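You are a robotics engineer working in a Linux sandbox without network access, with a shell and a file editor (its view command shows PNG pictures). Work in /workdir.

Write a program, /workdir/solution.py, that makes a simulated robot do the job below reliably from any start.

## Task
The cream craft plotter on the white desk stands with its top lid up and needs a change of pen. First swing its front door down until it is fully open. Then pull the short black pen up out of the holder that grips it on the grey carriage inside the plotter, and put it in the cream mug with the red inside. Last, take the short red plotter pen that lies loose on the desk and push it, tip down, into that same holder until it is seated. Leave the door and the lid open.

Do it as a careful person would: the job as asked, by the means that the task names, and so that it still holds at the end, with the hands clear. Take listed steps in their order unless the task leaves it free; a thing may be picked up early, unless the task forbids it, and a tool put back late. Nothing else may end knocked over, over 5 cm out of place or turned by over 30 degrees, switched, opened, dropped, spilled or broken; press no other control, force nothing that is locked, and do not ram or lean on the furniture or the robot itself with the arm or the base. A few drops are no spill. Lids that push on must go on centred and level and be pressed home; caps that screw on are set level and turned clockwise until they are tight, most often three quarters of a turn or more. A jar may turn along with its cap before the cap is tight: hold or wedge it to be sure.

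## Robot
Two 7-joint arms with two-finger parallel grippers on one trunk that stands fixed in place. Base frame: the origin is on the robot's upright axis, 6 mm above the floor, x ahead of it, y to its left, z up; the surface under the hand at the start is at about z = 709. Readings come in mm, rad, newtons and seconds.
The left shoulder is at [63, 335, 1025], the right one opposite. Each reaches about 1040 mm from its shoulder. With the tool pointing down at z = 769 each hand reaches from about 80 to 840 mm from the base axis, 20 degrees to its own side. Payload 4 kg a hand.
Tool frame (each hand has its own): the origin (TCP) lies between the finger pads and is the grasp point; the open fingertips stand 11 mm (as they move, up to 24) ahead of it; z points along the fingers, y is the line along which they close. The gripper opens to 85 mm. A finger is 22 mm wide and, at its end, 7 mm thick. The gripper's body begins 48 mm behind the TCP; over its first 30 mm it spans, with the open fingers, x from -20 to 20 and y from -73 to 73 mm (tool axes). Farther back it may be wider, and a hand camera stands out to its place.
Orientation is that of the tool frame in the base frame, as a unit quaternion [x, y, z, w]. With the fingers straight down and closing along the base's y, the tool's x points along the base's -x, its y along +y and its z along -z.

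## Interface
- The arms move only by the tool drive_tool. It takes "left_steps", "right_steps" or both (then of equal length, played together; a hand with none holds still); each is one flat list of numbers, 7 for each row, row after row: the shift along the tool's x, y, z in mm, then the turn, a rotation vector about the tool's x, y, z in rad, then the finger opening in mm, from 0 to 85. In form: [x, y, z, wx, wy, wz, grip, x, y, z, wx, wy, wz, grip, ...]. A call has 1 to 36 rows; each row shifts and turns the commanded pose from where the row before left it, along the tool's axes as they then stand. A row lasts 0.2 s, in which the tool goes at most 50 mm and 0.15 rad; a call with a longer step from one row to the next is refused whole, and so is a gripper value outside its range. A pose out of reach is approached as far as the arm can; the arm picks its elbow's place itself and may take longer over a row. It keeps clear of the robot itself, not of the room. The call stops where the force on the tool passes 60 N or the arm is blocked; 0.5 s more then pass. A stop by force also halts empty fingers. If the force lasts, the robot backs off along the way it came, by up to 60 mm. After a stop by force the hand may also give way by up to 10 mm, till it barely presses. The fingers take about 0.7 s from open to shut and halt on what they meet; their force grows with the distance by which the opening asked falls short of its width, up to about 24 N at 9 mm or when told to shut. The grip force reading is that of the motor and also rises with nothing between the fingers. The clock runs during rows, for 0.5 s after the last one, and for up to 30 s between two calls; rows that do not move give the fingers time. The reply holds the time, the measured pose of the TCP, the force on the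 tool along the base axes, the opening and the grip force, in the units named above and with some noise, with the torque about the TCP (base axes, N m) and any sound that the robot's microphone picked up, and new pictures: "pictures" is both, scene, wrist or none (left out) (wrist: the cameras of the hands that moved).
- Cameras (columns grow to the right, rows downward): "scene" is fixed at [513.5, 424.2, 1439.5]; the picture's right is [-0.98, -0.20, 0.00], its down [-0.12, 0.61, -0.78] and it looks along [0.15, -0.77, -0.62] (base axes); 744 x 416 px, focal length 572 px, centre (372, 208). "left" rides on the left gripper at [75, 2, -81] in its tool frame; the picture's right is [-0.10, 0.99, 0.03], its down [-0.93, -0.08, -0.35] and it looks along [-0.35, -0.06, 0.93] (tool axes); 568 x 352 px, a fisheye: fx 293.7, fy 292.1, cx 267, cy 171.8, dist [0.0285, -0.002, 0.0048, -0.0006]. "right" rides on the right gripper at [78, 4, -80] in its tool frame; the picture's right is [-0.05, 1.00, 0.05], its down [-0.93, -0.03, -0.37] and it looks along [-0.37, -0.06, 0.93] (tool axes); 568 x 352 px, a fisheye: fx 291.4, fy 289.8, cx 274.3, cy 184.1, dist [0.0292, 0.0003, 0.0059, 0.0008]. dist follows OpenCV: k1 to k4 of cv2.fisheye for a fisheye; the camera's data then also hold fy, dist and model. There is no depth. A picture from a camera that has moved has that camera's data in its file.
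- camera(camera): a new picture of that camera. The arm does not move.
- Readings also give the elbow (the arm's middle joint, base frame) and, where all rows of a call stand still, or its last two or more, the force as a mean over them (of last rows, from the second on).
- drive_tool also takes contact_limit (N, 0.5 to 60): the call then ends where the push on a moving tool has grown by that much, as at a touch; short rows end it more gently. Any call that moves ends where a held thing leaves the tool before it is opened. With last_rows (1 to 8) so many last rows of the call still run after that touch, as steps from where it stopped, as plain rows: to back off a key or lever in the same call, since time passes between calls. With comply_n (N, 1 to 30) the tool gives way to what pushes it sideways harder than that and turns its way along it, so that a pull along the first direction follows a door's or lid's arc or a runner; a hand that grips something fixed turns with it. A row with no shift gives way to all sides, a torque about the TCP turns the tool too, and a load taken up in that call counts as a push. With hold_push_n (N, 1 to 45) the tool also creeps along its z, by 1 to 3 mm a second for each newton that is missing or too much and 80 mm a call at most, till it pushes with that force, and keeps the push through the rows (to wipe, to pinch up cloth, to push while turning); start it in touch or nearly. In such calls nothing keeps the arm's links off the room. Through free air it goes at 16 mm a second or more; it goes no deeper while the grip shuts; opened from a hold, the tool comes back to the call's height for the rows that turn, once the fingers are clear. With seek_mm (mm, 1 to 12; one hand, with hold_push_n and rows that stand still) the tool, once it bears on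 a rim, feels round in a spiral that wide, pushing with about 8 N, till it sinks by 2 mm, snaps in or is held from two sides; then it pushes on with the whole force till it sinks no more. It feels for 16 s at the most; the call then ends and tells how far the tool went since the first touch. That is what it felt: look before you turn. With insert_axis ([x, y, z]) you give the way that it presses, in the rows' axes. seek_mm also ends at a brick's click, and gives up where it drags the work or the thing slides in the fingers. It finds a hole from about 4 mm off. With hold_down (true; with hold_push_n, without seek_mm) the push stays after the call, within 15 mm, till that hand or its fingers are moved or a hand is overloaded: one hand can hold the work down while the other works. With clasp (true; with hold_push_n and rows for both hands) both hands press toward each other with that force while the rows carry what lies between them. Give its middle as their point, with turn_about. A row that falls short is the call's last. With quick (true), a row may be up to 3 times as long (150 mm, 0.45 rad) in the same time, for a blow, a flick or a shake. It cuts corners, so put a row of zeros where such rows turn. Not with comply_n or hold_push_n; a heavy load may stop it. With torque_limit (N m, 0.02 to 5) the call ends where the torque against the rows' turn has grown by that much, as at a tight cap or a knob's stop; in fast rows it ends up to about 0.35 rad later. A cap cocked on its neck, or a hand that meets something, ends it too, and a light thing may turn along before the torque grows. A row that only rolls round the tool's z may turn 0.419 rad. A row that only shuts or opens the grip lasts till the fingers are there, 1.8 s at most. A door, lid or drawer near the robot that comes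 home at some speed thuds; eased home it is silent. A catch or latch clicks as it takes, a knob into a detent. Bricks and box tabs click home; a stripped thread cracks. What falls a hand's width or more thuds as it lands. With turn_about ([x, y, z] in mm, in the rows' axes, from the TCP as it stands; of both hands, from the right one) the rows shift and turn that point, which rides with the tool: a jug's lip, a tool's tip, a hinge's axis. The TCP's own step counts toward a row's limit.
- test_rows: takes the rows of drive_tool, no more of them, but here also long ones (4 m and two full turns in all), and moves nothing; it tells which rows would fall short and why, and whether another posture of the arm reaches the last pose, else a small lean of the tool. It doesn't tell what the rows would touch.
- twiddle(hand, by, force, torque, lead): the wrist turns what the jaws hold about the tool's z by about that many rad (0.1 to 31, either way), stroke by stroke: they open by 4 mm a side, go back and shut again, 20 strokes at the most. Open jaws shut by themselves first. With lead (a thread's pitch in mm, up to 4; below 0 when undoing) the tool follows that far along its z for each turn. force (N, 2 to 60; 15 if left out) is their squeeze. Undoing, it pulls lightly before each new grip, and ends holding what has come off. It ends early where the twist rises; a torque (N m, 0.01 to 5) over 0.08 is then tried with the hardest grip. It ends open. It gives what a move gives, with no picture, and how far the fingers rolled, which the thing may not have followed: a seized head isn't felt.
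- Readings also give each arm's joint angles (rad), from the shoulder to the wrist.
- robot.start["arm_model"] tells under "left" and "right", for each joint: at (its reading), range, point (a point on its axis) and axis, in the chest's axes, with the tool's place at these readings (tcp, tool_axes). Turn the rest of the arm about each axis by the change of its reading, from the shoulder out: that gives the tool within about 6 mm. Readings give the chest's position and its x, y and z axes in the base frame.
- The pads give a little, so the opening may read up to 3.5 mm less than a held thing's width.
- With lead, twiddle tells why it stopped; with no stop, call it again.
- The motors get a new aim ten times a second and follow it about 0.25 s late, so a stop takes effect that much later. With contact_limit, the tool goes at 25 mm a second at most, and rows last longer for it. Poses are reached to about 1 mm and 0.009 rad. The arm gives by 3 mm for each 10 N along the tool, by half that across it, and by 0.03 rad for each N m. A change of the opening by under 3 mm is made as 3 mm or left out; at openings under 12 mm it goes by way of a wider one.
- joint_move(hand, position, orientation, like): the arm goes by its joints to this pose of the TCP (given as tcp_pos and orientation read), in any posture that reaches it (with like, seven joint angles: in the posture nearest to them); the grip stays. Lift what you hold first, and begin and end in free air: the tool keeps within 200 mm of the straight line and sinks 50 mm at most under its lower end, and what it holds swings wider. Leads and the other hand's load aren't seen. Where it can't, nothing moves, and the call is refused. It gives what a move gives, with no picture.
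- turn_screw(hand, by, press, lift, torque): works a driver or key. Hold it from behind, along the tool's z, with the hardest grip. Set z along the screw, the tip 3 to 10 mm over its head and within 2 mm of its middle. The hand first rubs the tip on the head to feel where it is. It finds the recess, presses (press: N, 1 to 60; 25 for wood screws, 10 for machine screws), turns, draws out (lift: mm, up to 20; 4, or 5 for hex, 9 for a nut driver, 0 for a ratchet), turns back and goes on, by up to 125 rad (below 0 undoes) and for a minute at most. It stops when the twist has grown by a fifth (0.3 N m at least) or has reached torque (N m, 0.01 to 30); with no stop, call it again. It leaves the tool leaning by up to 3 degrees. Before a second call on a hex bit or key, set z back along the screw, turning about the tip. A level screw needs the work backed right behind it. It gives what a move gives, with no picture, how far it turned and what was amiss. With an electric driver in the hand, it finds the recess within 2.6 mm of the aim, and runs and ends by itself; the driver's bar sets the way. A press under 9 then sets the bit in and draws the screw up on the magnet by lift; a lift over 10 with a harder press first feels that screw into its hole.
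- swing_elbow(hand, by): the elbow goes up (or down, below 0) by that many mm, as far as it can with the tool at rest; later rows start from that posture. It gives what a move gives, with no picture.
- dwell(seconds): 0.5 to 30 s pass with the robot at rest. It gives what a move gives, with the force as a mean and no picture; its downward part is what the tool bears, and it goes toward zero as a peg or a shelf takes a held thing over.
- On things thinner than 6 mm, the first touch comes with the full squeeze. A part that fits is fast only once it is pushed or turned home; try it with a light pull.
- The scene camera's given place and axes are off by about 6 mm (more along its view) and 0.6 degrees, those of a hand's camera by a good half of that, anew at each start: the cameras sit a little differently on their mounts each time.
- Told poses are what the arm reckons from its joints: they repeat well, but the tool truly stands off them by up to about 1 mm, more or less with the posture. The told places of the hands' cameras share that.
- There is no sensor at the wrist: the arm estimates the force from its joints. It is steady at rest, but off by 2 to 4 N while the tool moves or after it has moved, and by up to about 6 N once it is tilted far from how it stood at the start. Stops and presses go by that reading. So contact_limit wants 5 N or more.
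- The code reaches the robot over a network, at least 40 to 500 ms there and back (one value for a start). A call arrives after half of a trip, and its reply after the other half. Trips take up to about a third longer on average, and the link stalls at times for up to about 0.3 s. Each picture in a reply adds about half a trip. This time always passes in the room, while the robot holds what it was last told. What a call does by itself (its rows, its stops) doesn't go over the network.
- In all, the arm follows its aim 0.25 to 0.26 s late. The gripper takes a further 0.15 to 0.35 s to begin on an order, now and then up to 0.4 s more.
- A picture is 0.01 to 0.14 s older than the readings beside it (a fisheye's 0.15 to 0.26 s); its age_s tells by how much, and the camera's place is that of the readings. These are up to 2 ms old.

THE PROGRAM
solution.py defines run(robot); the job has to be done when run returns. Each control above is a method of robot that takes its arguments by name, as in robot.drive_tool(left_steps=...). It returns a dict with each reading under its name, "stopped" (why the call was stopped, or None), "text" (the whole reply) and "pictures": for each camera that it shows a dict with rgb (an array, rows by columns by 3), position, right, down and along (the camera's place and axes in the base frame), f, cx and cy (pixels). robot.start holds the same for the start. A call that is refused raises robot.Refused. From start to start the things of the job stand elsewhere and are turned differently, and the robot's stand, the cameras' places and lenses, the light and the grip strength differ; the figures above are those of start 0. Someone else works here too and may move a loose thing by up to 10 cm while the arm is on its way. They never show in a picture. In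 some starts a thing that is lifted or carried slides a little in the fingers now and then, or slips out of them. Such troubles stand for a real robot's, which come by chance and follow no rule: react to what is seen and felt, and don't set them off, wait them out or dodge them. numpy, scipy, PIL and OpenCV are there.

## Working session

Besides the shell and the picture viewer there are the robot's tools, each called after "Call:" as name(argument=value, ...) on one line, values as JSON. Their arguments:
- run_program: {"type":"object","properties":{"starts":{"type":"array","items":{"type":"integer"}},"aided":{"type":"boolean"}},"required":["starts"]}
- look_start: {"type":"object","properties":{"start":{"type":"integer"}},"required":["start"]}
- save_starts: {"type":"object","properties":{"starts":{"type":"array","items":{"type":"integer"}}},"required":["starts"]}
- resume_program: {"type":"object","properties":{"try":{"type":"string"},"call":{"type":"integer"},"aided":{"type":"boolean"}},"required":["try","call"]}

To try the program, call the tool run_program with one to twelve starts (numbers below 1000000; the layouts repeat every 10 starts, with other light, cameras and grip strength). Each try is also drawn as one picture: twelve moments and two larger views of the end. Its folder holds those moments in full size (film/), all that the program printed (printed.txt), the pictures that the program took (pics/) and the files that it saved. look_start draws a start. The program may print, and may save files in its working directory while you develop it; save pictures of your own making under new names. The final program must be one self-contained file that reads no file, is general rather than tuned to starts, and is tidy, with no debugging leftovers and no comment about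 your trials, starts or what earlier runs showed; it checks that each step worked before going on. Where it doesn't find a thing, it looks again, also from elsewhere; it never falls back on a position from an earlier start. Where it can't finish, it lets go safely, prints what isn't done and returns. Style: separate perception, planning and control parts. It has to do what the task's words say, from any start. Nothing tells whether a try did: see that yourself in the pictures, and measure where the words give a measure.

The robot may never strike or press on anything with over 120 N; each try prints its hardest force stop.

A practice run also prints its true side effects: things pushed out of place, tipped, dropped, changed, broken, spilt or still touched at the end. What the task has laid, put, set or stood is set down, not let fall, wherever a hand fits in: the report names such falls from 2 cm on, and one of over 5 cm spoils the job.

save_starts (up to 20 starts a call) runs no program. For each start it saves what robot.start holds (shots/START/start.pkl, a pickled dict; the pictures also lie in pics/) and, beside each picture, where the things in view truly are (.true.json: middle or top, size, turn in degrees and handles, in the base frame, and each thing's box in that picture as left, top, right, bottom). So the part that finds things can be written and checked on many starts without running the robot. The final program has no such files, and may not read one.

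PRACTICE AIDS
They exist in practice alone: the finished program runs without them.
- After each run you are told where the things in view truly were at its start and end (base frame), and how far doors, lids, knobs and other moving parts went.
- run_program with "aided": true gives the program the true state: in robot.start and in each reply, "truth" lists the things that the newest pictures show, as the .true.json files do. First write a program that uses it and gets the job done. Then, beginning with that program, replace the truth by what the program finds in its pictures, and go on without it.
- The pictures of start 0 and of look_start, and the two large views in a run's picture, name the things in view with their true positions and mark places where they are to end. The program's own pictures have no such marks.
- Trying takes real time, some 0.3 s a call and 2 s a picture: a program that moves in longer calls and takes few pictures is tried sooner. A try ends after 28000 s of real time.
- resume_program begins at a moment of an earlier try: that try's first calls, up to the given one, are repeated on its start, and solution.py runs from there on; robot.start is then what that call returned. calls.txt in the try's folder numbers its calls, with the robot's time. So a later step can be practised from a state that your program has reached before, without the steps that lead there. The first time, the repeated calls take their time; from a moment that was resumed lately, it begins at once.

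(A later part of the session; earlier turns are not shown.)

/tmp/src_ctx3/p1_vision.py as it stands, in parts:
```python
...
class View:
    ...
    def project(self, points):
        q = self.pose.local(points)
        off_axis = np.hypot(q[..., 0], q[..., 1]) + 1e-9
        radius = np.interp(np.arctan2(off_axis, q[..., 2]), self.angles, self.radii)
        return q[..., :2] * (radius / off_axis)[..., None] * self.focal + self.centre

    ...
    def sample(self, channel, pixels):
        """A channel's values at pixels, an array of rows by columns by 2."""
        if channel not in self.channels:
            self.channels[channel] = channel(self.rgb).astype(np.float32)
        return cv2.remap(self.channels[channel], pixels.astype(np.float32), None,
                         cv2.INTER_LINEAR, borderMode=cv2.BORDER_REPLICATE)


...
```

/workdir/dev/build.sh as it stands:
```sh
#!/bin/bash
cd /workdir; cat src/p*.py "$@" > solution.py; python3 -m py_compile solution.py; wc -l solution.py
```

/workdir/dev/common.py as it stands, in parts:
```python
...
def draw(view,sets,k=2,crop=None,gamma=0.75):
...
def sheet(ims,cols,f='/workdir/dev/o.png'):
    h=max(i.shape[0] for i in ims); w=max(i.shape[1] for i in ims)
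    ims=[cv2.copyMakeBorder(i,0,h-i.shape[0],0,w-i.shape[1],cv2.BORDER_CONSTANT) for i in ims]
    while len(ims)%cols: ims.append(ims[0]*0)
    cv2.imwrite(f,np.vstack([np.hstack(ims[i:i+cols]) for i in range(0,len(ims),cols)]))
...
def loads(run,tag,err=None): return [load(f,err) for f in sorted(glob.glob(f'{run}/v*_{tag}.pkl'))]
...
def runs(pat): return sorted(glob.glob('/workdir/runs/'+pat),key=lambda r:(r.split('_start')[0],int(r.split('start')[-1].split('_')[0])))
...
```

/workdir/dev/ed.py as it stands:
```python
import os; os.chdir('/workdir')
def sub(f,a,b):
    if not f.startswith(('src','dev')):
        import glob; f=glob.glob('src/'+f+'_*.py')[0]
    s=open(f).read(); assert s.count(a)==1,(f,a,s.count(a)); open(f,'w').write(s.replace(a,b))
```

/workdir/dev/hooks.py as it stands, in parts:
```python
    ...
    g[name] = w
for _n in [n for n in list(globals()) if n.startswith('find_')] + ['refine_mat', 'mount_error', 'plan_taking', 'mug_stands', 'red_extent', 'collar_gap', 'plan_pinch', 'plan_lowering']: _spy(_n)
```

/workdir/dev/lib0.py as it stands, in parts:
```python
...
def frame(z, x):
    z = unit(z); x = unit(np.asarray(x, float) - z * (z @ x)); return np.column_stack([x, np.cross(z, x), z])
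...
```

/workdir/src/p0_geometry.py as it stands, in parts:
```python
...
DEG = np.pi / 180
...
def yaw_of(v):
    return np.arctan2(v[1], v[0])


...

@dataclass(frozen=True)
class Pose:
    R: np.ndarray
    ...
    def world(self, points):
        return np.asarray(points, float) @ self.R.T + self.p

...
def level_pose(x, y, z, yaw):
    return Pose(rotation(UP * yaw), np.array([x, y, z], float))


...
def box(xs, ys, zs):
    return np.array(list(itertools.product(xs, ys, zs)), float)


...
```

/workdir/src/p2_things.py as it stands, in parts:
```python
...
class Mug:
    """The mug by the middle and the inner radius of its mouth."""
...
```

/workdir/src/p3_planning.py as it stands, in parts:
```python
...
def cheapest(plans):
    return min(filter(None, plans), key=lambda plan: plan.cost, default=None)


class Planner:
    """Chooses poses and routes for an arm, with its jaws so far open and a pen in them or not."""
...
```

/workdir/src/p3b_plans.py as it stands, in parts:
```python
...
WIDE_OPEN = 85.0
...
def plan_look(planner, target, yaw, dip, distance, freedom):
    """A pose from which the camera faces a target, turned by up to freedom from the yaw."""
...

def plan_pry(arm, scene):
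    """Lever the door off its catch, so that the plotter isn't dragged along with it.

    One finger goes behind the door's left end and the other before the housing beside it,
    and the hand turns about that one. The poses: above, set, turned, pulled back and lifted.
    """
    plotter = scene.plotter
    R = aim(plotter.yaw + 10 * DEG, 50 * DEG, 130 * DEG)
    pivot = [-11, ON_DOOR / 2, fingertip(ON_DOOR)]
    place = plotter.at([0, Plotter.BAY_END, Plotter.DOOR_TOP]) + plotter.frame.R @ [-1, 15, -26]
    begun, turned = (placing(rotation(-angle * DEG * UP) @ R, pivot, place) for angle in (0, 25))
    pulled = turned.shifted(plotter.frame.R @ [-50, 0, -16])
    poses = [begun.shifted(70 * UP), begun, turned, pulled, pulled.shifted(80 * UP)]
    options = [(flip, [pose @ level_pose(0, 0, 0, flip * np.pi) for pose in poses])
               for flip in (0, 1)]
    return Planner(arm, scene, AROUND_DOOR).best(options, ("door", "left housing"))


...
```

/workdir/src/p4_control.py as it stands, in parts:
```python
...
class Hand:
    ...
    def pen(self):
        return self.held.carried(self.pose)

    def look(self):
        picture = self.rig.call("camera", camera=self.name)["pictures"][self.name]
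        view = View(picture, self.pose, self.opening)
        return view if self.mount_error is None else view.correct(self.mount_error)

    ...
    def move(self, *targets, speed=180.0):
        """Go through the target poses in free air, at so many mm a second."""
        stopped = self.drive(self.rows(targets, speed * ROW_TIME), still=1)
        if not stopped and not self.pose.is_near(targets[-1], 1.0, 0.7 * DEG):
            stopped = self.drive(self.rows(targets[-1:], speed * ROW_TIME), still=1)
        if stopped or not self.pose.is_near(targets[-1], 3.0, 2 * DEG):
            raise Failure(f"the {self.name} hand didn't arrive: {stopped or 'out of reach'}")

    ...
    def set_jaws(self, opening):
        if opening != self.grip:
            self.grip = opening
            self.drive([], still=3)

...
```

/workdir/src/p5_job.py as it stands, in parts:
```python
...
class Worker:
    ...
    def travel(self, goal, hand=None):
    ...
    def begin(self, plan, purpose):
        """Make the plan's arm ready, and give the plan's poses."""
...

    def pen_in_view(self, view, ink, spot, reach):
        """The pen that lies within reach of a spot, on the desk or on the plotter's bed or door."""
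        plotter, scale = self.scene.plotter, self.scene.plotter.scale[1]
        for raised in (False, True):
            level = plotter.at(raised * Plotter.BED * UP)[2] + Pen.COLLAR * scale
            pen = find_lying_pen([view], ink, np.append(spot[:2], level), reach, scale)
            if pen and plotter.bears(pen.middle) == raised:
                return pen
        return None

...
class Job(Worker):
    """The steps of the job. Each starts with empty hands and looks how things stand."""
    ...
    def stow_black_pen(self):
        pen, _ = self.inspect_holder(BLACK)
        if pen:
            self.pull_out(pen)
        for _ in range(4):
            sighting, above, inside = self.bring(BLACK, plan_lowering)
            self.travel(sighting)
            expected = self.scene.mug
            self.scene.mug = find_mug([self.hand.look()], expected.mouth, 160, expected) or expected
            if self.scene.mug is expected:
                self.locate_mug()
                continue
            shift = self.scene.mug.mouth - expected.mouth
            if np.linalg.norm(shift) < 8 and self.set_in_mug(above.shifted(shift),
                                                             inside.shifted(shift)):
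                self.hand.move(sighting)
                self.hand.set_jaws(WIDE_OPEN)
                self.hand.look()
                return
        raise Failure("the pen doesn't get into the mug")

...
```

Call:
run_program(starts=[6,12,4,5], aided=true)

```text
start 6: the program ran to its end; ended at 315 s after 206 calls; force stops 0; side effects: none; picture: runs/021_start6/film.png
truly, at the start (base frame, mm): plotter front door middle [857.0, 232.0, 775.0], turned to 0.0 degrees (shut 0.0, open 88.0); plotter pen middle [989.0, 180.0, 777.0], turned -47.0 degrees; heart mug middle [877.0, -131.0, 759.0], turned -135.0 degrees; plotter pen middle [824.0, -263.0, 716.0], turned 42.0 degrees; pen holder top [989.0, 180.0, 736.0], turned -47.0 degrees; tablet cover middle [507.0, 380.0, 718.0], turned to -0.0 degrees (shut 0.0, open 150.0); tablet middle [507.0, 380.0, 712.0], turned -51.0 degrees; stiff dust cover middle [598.0, 603.0, 857.0], turned -47.0 degrees; vinyl scraper card middle [759.0, 434.0, 814.0], turned -54.0 degrees; weeding pick middle [784.0, 432.0, 831.0], turned -62.0 degrees; sewing machine middle [602.0, 623.0, 851.0], turned -47.0 degrees; grid craft mat middle [730.0, 139.0, 709.0], turned -46.0 degrees; padded floral pouch middle [368.0, 552.0, 737.0]; charging cable plug middle [534.0, 555.0, 711.0], turned 43.0 degrees; spiral coloring book middle [368.0, 551.0, 717.0], turned -55.0 degrees
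truly, at the end (base frame, mm): plotter front door middle [821.0, 199.0, 728.0], turned to 88.0 degrees (shut 0.0, open 88.0); heart mug middle [877.0, -131.0, 759.0], turned -135.0 degrees; plotter pen middle [989.0, 181.0, 777.0], turned -65.0 degrees; pen holder top [990.0, 181.0, 736.0], turned -47.0 degrees; padded floral pouch middle [368.0, 552.0, 737.0]; spiral coloring book middle [368.0, 551.0, 717.0], turned -55.0 degrees; drawing pad middle [368.0, 548.0, 710.0], turned -54.0 degrees
truly, parts that move: plotter front door turns from 0 (shut) to 88 (open) degrees: 0 at the start, 0 to 88 on the way, 88 at the end; tablet cover turns from 0 (shut) to 150 (open) degrees: -0 at the start, -0 to -0 on the way, -0 at the end; plotter power key slides from 0 (shut) to 2 (open) mm: -0 at the start, -0 to -0 on the way, -0 at the end; plotter lid turns from 0 (shut) to 92 (open) degrees: 92 at the start, 92 to 92 on the way, 92 at the end; plotter heart key slides from 0 (shut) to 2 (open) mm: -0 at the start, -0 to -0 on the way, -0 at the end; plotter pen holder slides from 0 (shut) to 9 (open) mm: -0 at the start, -0 to 8.5 on the way, 0 at the end; plotter slider slides from -33 (shut) to 33 (open) mm: 0 at the start, -0.7 to 4.6 on the way, 1.8 at the end; plotter star key slides from 0 (shut) to 2 (open) mm: -0 at the start, -0 to -0 on the way, -0 at the end
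The pen is changed.

start 12: the program ran to its end; ended at 347 s after 217 calls; force stops 0; side effects: none; picture: runs/021_start12/film.png
truly, at the start (base frame, mm): plotter front door middle [822.0, 279.0, 797.0], turned to 0.0 degrees (shut 0.0, open 88.0); plotter pen middle [956.0, 220.0, 799.0], turned -49.0 degrees; heart mug middle [843.0, -91.0, 781.0], turned 43.0 degrees; plotter pen middle [821.0, -276.0, 736.0], turned 41.0 degrees; pen holder top [956.0, 220.0, 757.0], turned -49.0 degrees
truly, at the end (base frame, mm): plotter front door middle [784.0, 246.0, 749.0], turned to 88.0 degrees (shut 0.0, open 88.0); heart mug middle [843.0, -91.0, 781.0], turned 43.0 degrees; plotter pen middle [956.0, 221.0, 797.0], turned 39.0 degrees; pen holder top [957.0, 221.0, 755.0], turned -49.0 degrees; stiff dust cover middle [571.0, 670.0, 881.0], turned -49.0 degrees; tablet cover middle [469.0, 445.0, 739.0], turned to -0.0 degrees (shut 0.0, open 150.0); padded floral pouch middle [332.0, 627.0, 758.0]; tablet middle [469.0, 445.0, 732.0], turned -53.0 degrees; spiral coloring book middle [333.0, 626.0, 738.0], turned -57.0 degrees; drawing pad middle [333.0, 623.0, 730.0], turned -56.0 degrees
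truly, parts that move: plotter front door turns from 0 (shut) to 88 (open) degrees: 0 at the start, 0 to 88 on the way, 88 at the end; plotter power key slides from 0 (shut) to 2 (open) mm: -0 at the start, -0 to -0 on the way, -0 at the end; plotter lid turns from 0 (shut) to 92 (open) degrees: 92 at the start, 92 to 92 on the way, 92 at the end; plotter heart key slides from 0 (shut) to 2 (open) mm: -0 at the start, -0 to -0 on the way, -0 at the end; plotter pen holder slides from 0 (shut) to 9 (open) mm: -0 at the start, -0 to 8.8 on the way, 1.8 at the end; plotter slider slides from -34 (shut) to 34 (open) mm: 0 at the start, -0.3 to 1.7 on the way, 1.5 at the end; plotter star key slides from 0 (shut) to 2 (open) mm: -0 at the start, -0 to -0 on the way, -0 at the end; plotter carriage slides from 0 (shut) to 283 (open) mm: 0 at the start, 0 to 0.1 on the way, 0 at the end
solution.py:1860: RuntimeWarning: invalid value encountered in arccos
  extra.append(f"held off {hd.pose.local(t['centre']) - hd.held.middle} tilt {t['tilt']} vs {np.arccos(-hd.pen.direction[2]) / DEG:.0f}")
The pen is changed.

start 4: the program ran to its end; ended at 303 s after 168 calls; force stops 0; side effects: none; picture: runs/021_start4/film.png
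truly, at the start (base frame, mm): plotter front door middle [897.0, 71.0, 776.0], turned to 0.0 degrees (shut 0.0, open 88.0); plotter pen middle [951.0, -61.0, 778.0], turned -93.0 degrees; heart mug middle [725.0, -190.0, 760.0], turned 153.0 degrees; plotter pen middle [515.0, -245.0, 716.0], turned 0.0 degrees; pen holder top [951.0, -61.0, 737.0], turned -93.0 degrees; store flyer middle [419.0, -343.0, 709.0], its own corners [[441.0, -264.0, 709.0], [340.0, -364.0, 709.0], [397.0, -421.0, 709.0], [497.0, -321.0, 709.0]], 100% lying open; receipt middle [421.0, -370.0, 709.0], its own corners [[424.0, -314.0, 709.0], [372.0, -399.0, 709.0], [418.0, -427.0, 709.0], [469.0, -342.0, 709.0]], 100% lying open; birthday coupon middle [444.0, -371.0, 710.0], its own corners [[448.0, -308.0, 709.0], [386.0, -394.0, 710.0], [440.0, -433.0, 709.0], [502.0, -347.0, 709.0]], 100% lying open
truly, at the end (base frame, mm): plotter front door middle [849.0, 73.0, 729.0], turned to 88.0 degrees (shut 0.0, open 88.0); plotter pen middle [744.0, -194.0, 729.0], turned -146.0 degrees; heart mug middle [725.0, -190.0, 760.0], turned 153.0 degrees; plotter pen middle [954.0, -61.0, 778.0], turned -96.0 degrees; pen holder top [954.0, -61.0, 737.0], turned -93.0 degrees; glasses case flap middle [461.0, -489.0, 750.0], turned to -0.0 degrees (shut 0.0, open 140.0); envelope middle [325.0, -504.0, 717.0], its own corners [[299.0, -422.0, 717.0], [260.0, -559.0, 716.0], [351.0, -585.0, 717.0], [390.0, -449.0, 717.0]], 100% lying open; padded mailer middle [321.0, -501.0, 712.0]; glasses case middle [462.0, -482.0, 730.0], turned -99.0 degrees; receipt middle [421.0, -370.0, 709.0], its own corners [[424.0, -314.0, 709.0], [372.0, -399.0, 709.0], [418.0, -427.0, 709.0], [469.0, -342.0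, 709.0]], 100% lying open; store flyer middle [419.0, -343.0, 709.0], its own corners [[441.0, -264.0, 709.0], [340.0, -364.0, 709.0], [397.0, -421.0, 709.0], [497.0, -321.0, 709.0]], 100% lying open; birthday coupon middle [444.0, -371.0, 710.0], its own corners [[448.0, -308.0, 709.0], [386.0, -394.0, 710.0], [440.0, -433.0, 709.0], [502.0, -347.0, 709.0]], 100% lying open
truly, parts that move: plotter front door turns from 0 (shut) to 88 (open) degrees: 0 at the start, 0 to 88 on the way, 88 at the end; glasses case flap turns from 0 (shut) to 140 (open) degrees: -0 at the start, -0 to -0 on the way, -0 at the end; plotter power key slides from 0 (shut) to 2 (open) mm: -0 at the start, -0 to -0 on the way, -0 at the end; plotter lid turns from 0 (shut) to 92 (open) degrees: 92 at the start, 92 to 92 on the way, 92 at the end; plotter heart key slides from 0 (shut) to 2 (open) mm: -0 at the start, -0 to -0 on the way, -0 at the end; plotter pen holder slides from 0 (shut) to 9 (open) mm: -0 at the start, -0 to 8.5 on the way, -0 at the end; plotter slider slides from -33 (shut) to 33 (open) mm: 0 at the start, -0.8 to 3.6 on the way, 3.4 at the end; plotter star key slides from 0 (shut) to 2 (open) mm: -0 at the start, -0 to -0 on the way, -0 at the end
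The pen is changed.

start 5: the program ran to its end; ended at 316 s after 207 calls; force stops 0; side effects: none; picture: runs/021_start5/film.png
truly, at the start (base frame, mm): plotter front door middle [912.0, 165.0, 782.0], turned to 0.0 degrees (shut 0.0, open 88.0); plotter pen middle [984.0, 40.0, 784.0], turned -85.0 degrees; heart mug middle [703.0, -121.0, 760.0], turned -14.0 degrees; plotter pen middle [576.0, -205.0, 722.0], turned -1.0 degrees; pen holder top [984.0, 40.0, 743.0], turned -85.0 degrees; store flyer middle [489.0, -317.0, 714.0], its own corners [[501.0, -235.0, 714.0], [413.0, -349.0, 714.0], [478.0, -399.0, 714.0], [566.0, -284.0, 714.0]], 100% lying open; receipt middle [496.0, -344.0, 715.0], its own corners [[491.0, -287.0, 715.0], [451.0, -380.0, 715.0], [500.0, -401.0, 714.0], [540.0, -309.0, 714.0]], 100% lying open; birthday coupon middle [519.0, -344.0, 715.0], its own corners [[515.0, -281.0, 715.0], [464.0, -376.0, 715.0], [523.0, -407.0, 714.0], [574.0, -313.0, 714.0]], 100% lying open
truly, at the end (base frame, mm): plotter front door middle [863.0, 161.0, 735.0], turned to 88.0 degrees (shut 0.0, open 88.0); heart mug middle [703.0, -121.0, 760.0], turned -14.0 degrees; plotter pen middle [983.0, 41.0, 784.0], turned -89.0 degrees; pen holder top [984.0, 40.0, 743.0], turned -85.0 degrees; envelope middle [418.0, -491.0, 722.0], its own corners [[381.0, -413.0, 722.0], [360.0, -556.0, 722.0], [455.0, -569.0, 722.0], [476.0, -427.0, 722.0]], 100% lying open; padded mailer middle [413.0, -489.0, 718.0]; glasses case flap middle [552.0, -457.0, 754.0], turned to -0.0 degrees (shut 0.0, open 140.0)
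truly, parts that move: plotter front door turns from 0 (shut) to 88 (open) degrees: 0 at the start, 0 to 88 on the way, 88 at the end; glasses case flap turns from 0 (shut) to 140 (open) degrees: -0 at the start, -0 to -0 on the way, -0 at the end; plotter lid turns from 0 (shut) to 92 (open) degrees: 92 at the start, 92 to 92 on the way, 92 at the end; plotter power key slides from 0 (shut) to 2 (open) mm: -0 at the start, -0 to -0 on the way, -0 at the end; plotter pen holder slides from 0 (shut) to 9 (open) mm: -0 at the start, -0 to 8.6 on the way, 0 at the end; plotter heart key slides from 0 (shut) to 2 (open) mm: -0 at the start, -0 to -0 on the way, -0 at the end; tablet cover turns from 0 (shut) to 150 (open) degrees: -0 at the start, -0 to -0 on the way, -0 at the end; plotter slider slides from -34 (shut) to 34 (open) mm: 0 at the start, -1.9 to 2.2 on the way, -0.1 at the end
The pen is changed.
```

```bash
cd /workdir; cat > dev/t.py <<'EOF'
exec(open('/workdir/dev/common.py').read())
ims=[]
for r in runs('021*')+runs('016_start8')+runs('017_start3'):
    v=loads(r,'stowblackpen')[-1]; m=Mug(*v.d['scene'][3]); w=loads(r,'setinmug')[-1]
    ims+=[draw(w,[],1.5,(m.mouth,220,200),0.5),draw(v,[],2,(m.mouth,150,150),0.5)]
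sheet(ims,4)
EOF
python3 dev/t.py; for r in runs/021*; do echo $r; grep -E "collar_gap|find_holder|set_jaws<pinch|mug_stands" $r/log.txt | sed -e 's/ q=.*//' -e 's/dir.*s //' -e 's/  */ /g' | grep -v "o=8[45]" | tail -11 | tr '\n' ';' | cut -c1-700; echo; done
```

```text
runs/021_start12
 find_holder_pen [956.2 219.6 797.8] 1.028 [0.7] 0.1s; mug_stands True [1.0] 0.0s; find_holder [955.3 219.3 799.4] [0.78] 0.4s; find_holder_pen None [0.04] 0.1s; find_holder [955.3 219.1 798.1] [0.62] 0.4s; find_holder_pen [955.1 219.1 803.1] 1.028 [0.69] 0.1s; collar_gap 13.5 [] 0.0s;#201 t=326 l set_jaws<pinch_home<seat_red_pen p=[ 58.8 -128.4 76.6] F=[-3 0 1] o=70.0 ez=1139; find_holder [956.7 220.5 799.6] [0.74] 0.3s; find_holder_pen [956.4 220.8 796.9] 1.028 [0.94] 0.1s; collar_gap 3.75 [] 0.0s;

runs/021_start4
 find_holder_pen [949.8 -60.9 776. ] 0.997 [0.76] 0.1s; mug_stands True [1.0] 0.0s; find_holder [949.3 -60.6 777.9] [0.72] 0.4s; find_holder_pen None [0.15] 0.1s; find_holder [949.8 -59.7 777.8] [0.73] 0.4s; find_holder_pen [949.8 -59.7 781.2] 0.997 [0.97] 0.1s; collar_gap 13.75 [] 0.0s;#152 t=275 l set_jaws<pinch_home<seat_red_pen p=[ 57.7 -125.8 76. ] F=[-1 0 -1] o=67.6 ez=1054; find_holder [953.1 -61.3 777.6] [0.7] 0.4s; find_holder_pen [953.1 -60.8 776.4] 0.997 [0.99] 0.1s; collar_gap 2.75 [] 0.0s;

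runs/021_start5
 find_holder_pen [984.4 40. 783.6] 1.018 [0.7] 0.1s; mug_stands True [1.0] 0.0s; find_holder [984.3 40. 784.7] [0.76] 0.4s; find_holder_pen None [0.01] 0.1s; find_holder [983.1 41. 784.2] [0.71] 0.4s; find_holder_pen [982.9 41.1 786.5] 1.018 [0.97] 0.1s; collar_gap 11.5 [] 0.0s;#191 t=293 l set_jaws<pinch_home<seat_red_pen p=[ 55.6 -127.4 77.5] F=[ 2 2 -4] o=68.5 ez=1065; find_holder [984.1 40.6 784.6] [0.69] 0.4s; find_holder_pen [984. 40.5 783.3] 1.018 [0.92] 0.1s; collar_gap 2.5 [] 0.0s;

runs/021_start6
 find_holder_pen [990.1 179.3 775. ] 1.004 [0.73] 0.1s; mug_stands True [1.0] 0.0s; find_holder [990.3 179.3 775.7] [0.74] 0.4s; find_holder_pen None [0.09] 0.1s; find_holder [989. 179.9 776.1] [0.8] 0.4s; find_holder_pen [988.8 179.8 781.2] 1.004 [0.95] 0.1s; collar_gap 15.75 [] 0.0s;#191 t=294 l set_jaws<pinch_home<seat_red_pen p=[ 57.7 -124. 77.4] F=[0 1 0] o=68.0 ez=972; find_holder [991.3 180.6 776.4] [0.76] 0.4s; find_holder_pen [991.1 180.7 775.4] 1.004 [0.85] 0.1s; collar_gap 2.75 [] 0.0s;
```

View /workdir/dev/o.png

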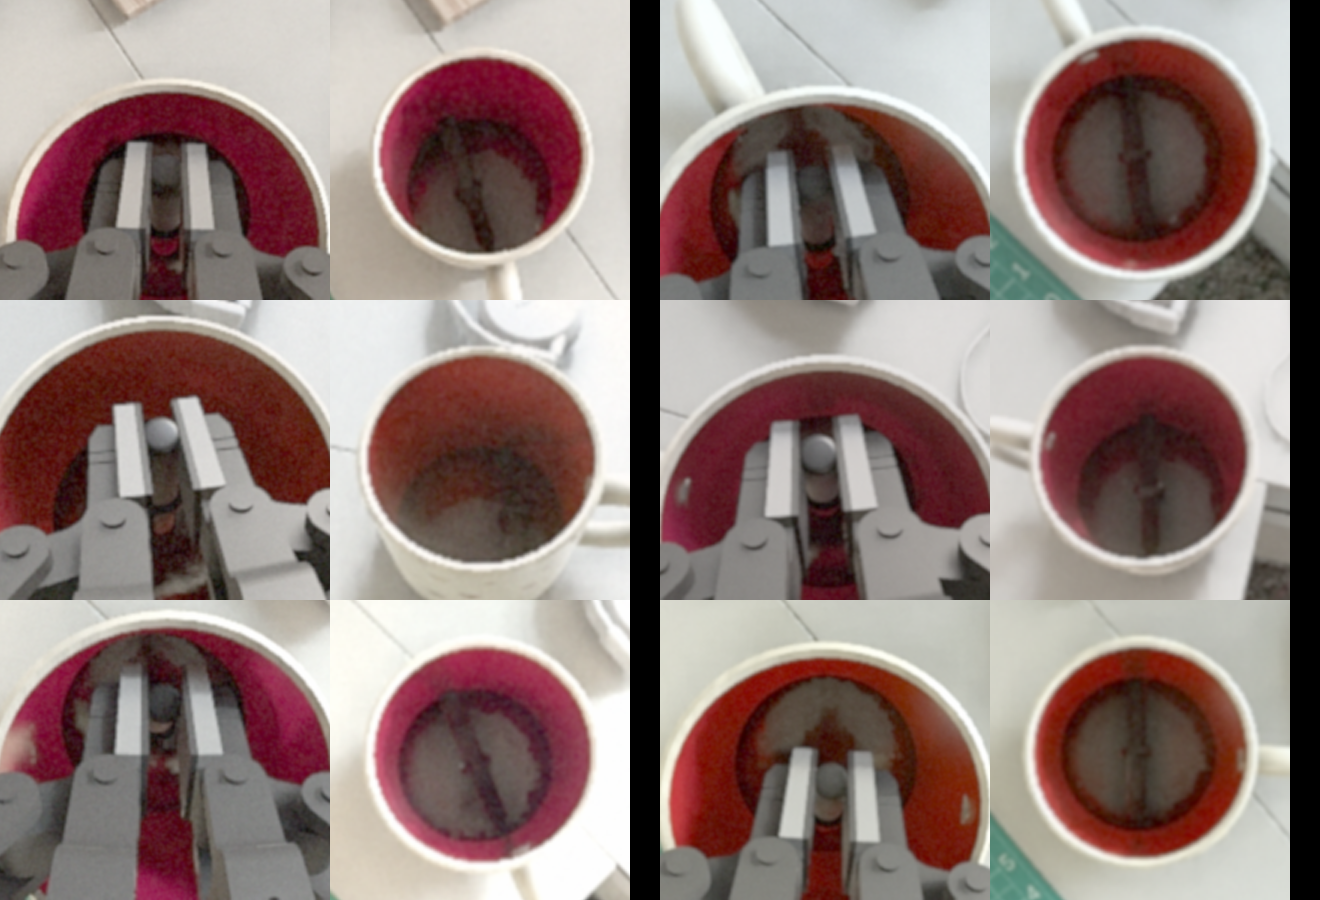

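```bash
cd /workdir && python3 - <<'EOF'
exec(open('/workdir/dev/ed.py').read())
sub('p2','''@dataclass
class Scene''','''def pen_shade(view, mug, desk_height):
    """How much darker than both its sides the darkest pen-wide bar across the mug's floor is."""
    middle = np.append(mug.mouth[:2], desk_height + Mug.FLOOR + 15)
    strips = box(np.arange(-32, 33), np.arange(-20, 21), [0]).reshape(65, 41, 3)
    shades = []
    for yaw in np.arange(0, 180, 6) * DEG:
        level = view.sample(lightness, view.project(level_pose(*middle, yaw).world(strips)))
        profile = np.convolve(level.mean(1), np.ones(7) / 7, "valid")
        shades.append(np.minimum(profile[:-20], profile[20:]) - profile[10:-10])
    return np.max(shades)


@dataclass
class Scene''')
sub('p3b','''def plan_pry(arm, scene):''','''def plan_peek(arm, scene):
    """A pose from which to look straight down into the mug."""
    mouth = scene.mug.mouth
    return plan_look(Planner(arm, scene, WIDE_OPEN), mouth, yaw_of(mouth - arm.shoulder),
                     68 * DEG, 190, 20 * DEG)


def plan_pry(arm, scene):''')
sub('p5','''    def pen_in_view(self''','''    def mug_shows_pen(self):
        plans = [plan_peek(arm, self.scene) for arm in self.arms]
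        peek, = self.begin(plans[0] if plans[0] and plans[0].cost < 2 else cheapest(plans),
                           "look into the mug")
        self.travel(peek)
        self.hand.set_jaws(WIDE_OPEN)
        return pen_shade(self.hand.look(), self.scene.mug, self.scene.mat.frame.p[2]) > 0.025

    def pen_in_view(self''')
sub('p5','''                self.hand.move(sighting)
                self.hand.set_jaws(WIDE_OPEN)
                self.hand.look()
''','''                self.mug_shows_pen()
''')
sub('dev/hooks.py',"'mug_stands', ","'mug_stands', 'pen_shade', ")
sub('dev/hooks.py',"np.arccos(-hd.pen.direction[2])","np.arccos(-0.99999*hd.pen.direction[2])")
EOF
cat > dev/x.py <<'EOF'
_sv = Job.survey
def _sv2(self):
    _sv(self); self.mug_shows_pen()
Job.survey = _sv2
EOF
cat > dev/sm.py <<'EOF'
import sys,re,glob,pickle,numpy as np
for r in sorted(glob.glob('/workdir/runs/'+sys.argv[1]+'*'),key=lambda r:int(r.split('start')[-1])):
    L=open(r+'/log.txt').read()
    off=[np.abs(np.array(m.split(),float)).max() for m in re.findall(r'held off \[([^\]]*)\]',L)]
    sc=float(re.findall(r'scale \[ *[\d.]+ +([\d.]+)',L)[-1])/100
    pin=[round(float(o)-68.2*sc,1) for o in re.findall(r'set_jaws<pinch\S* .*? o=([\d.]+)',L) if float(o)<80]
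    H=re.findall(r'find_holder \[(.*?)\]',L); P=re.findall(r'find_holder_pen \[(.*?)\]',L)
    rise=round(float(P[-1].split()[2])-float(H[-1].split()[2]),1) if P else None
    q=lambda n:min([float(x) for x in re.findall(n+r' [^N].*\[([\d.]+)\] [\d.]+s',L)] or [9])
    print(r.split('/')[-1],'off',max(off or [0]),'pinch',pin,'rise',rise,'gap',re.findall(r'collar_gap ([\d.]+)',L),'shade',[round(float(x),3) for x in re.findall(r'pen_shade (\S+)',L)],
      'door',re.findall(r'door ([-\d.]+) \[',L),'q',q('find_plotter'),q('find_holder'),q('find_holder_pen'),'regr',L.count('settle<'),[m for m in re.findall(r'MOVED (.*)',L) if not re.match('plotter front|plotter pen holder|pen holder',m)][:3])
EOF
dev/build.sh dev/hooks.py dev/x.py
```

```text
1909 solution.py
```

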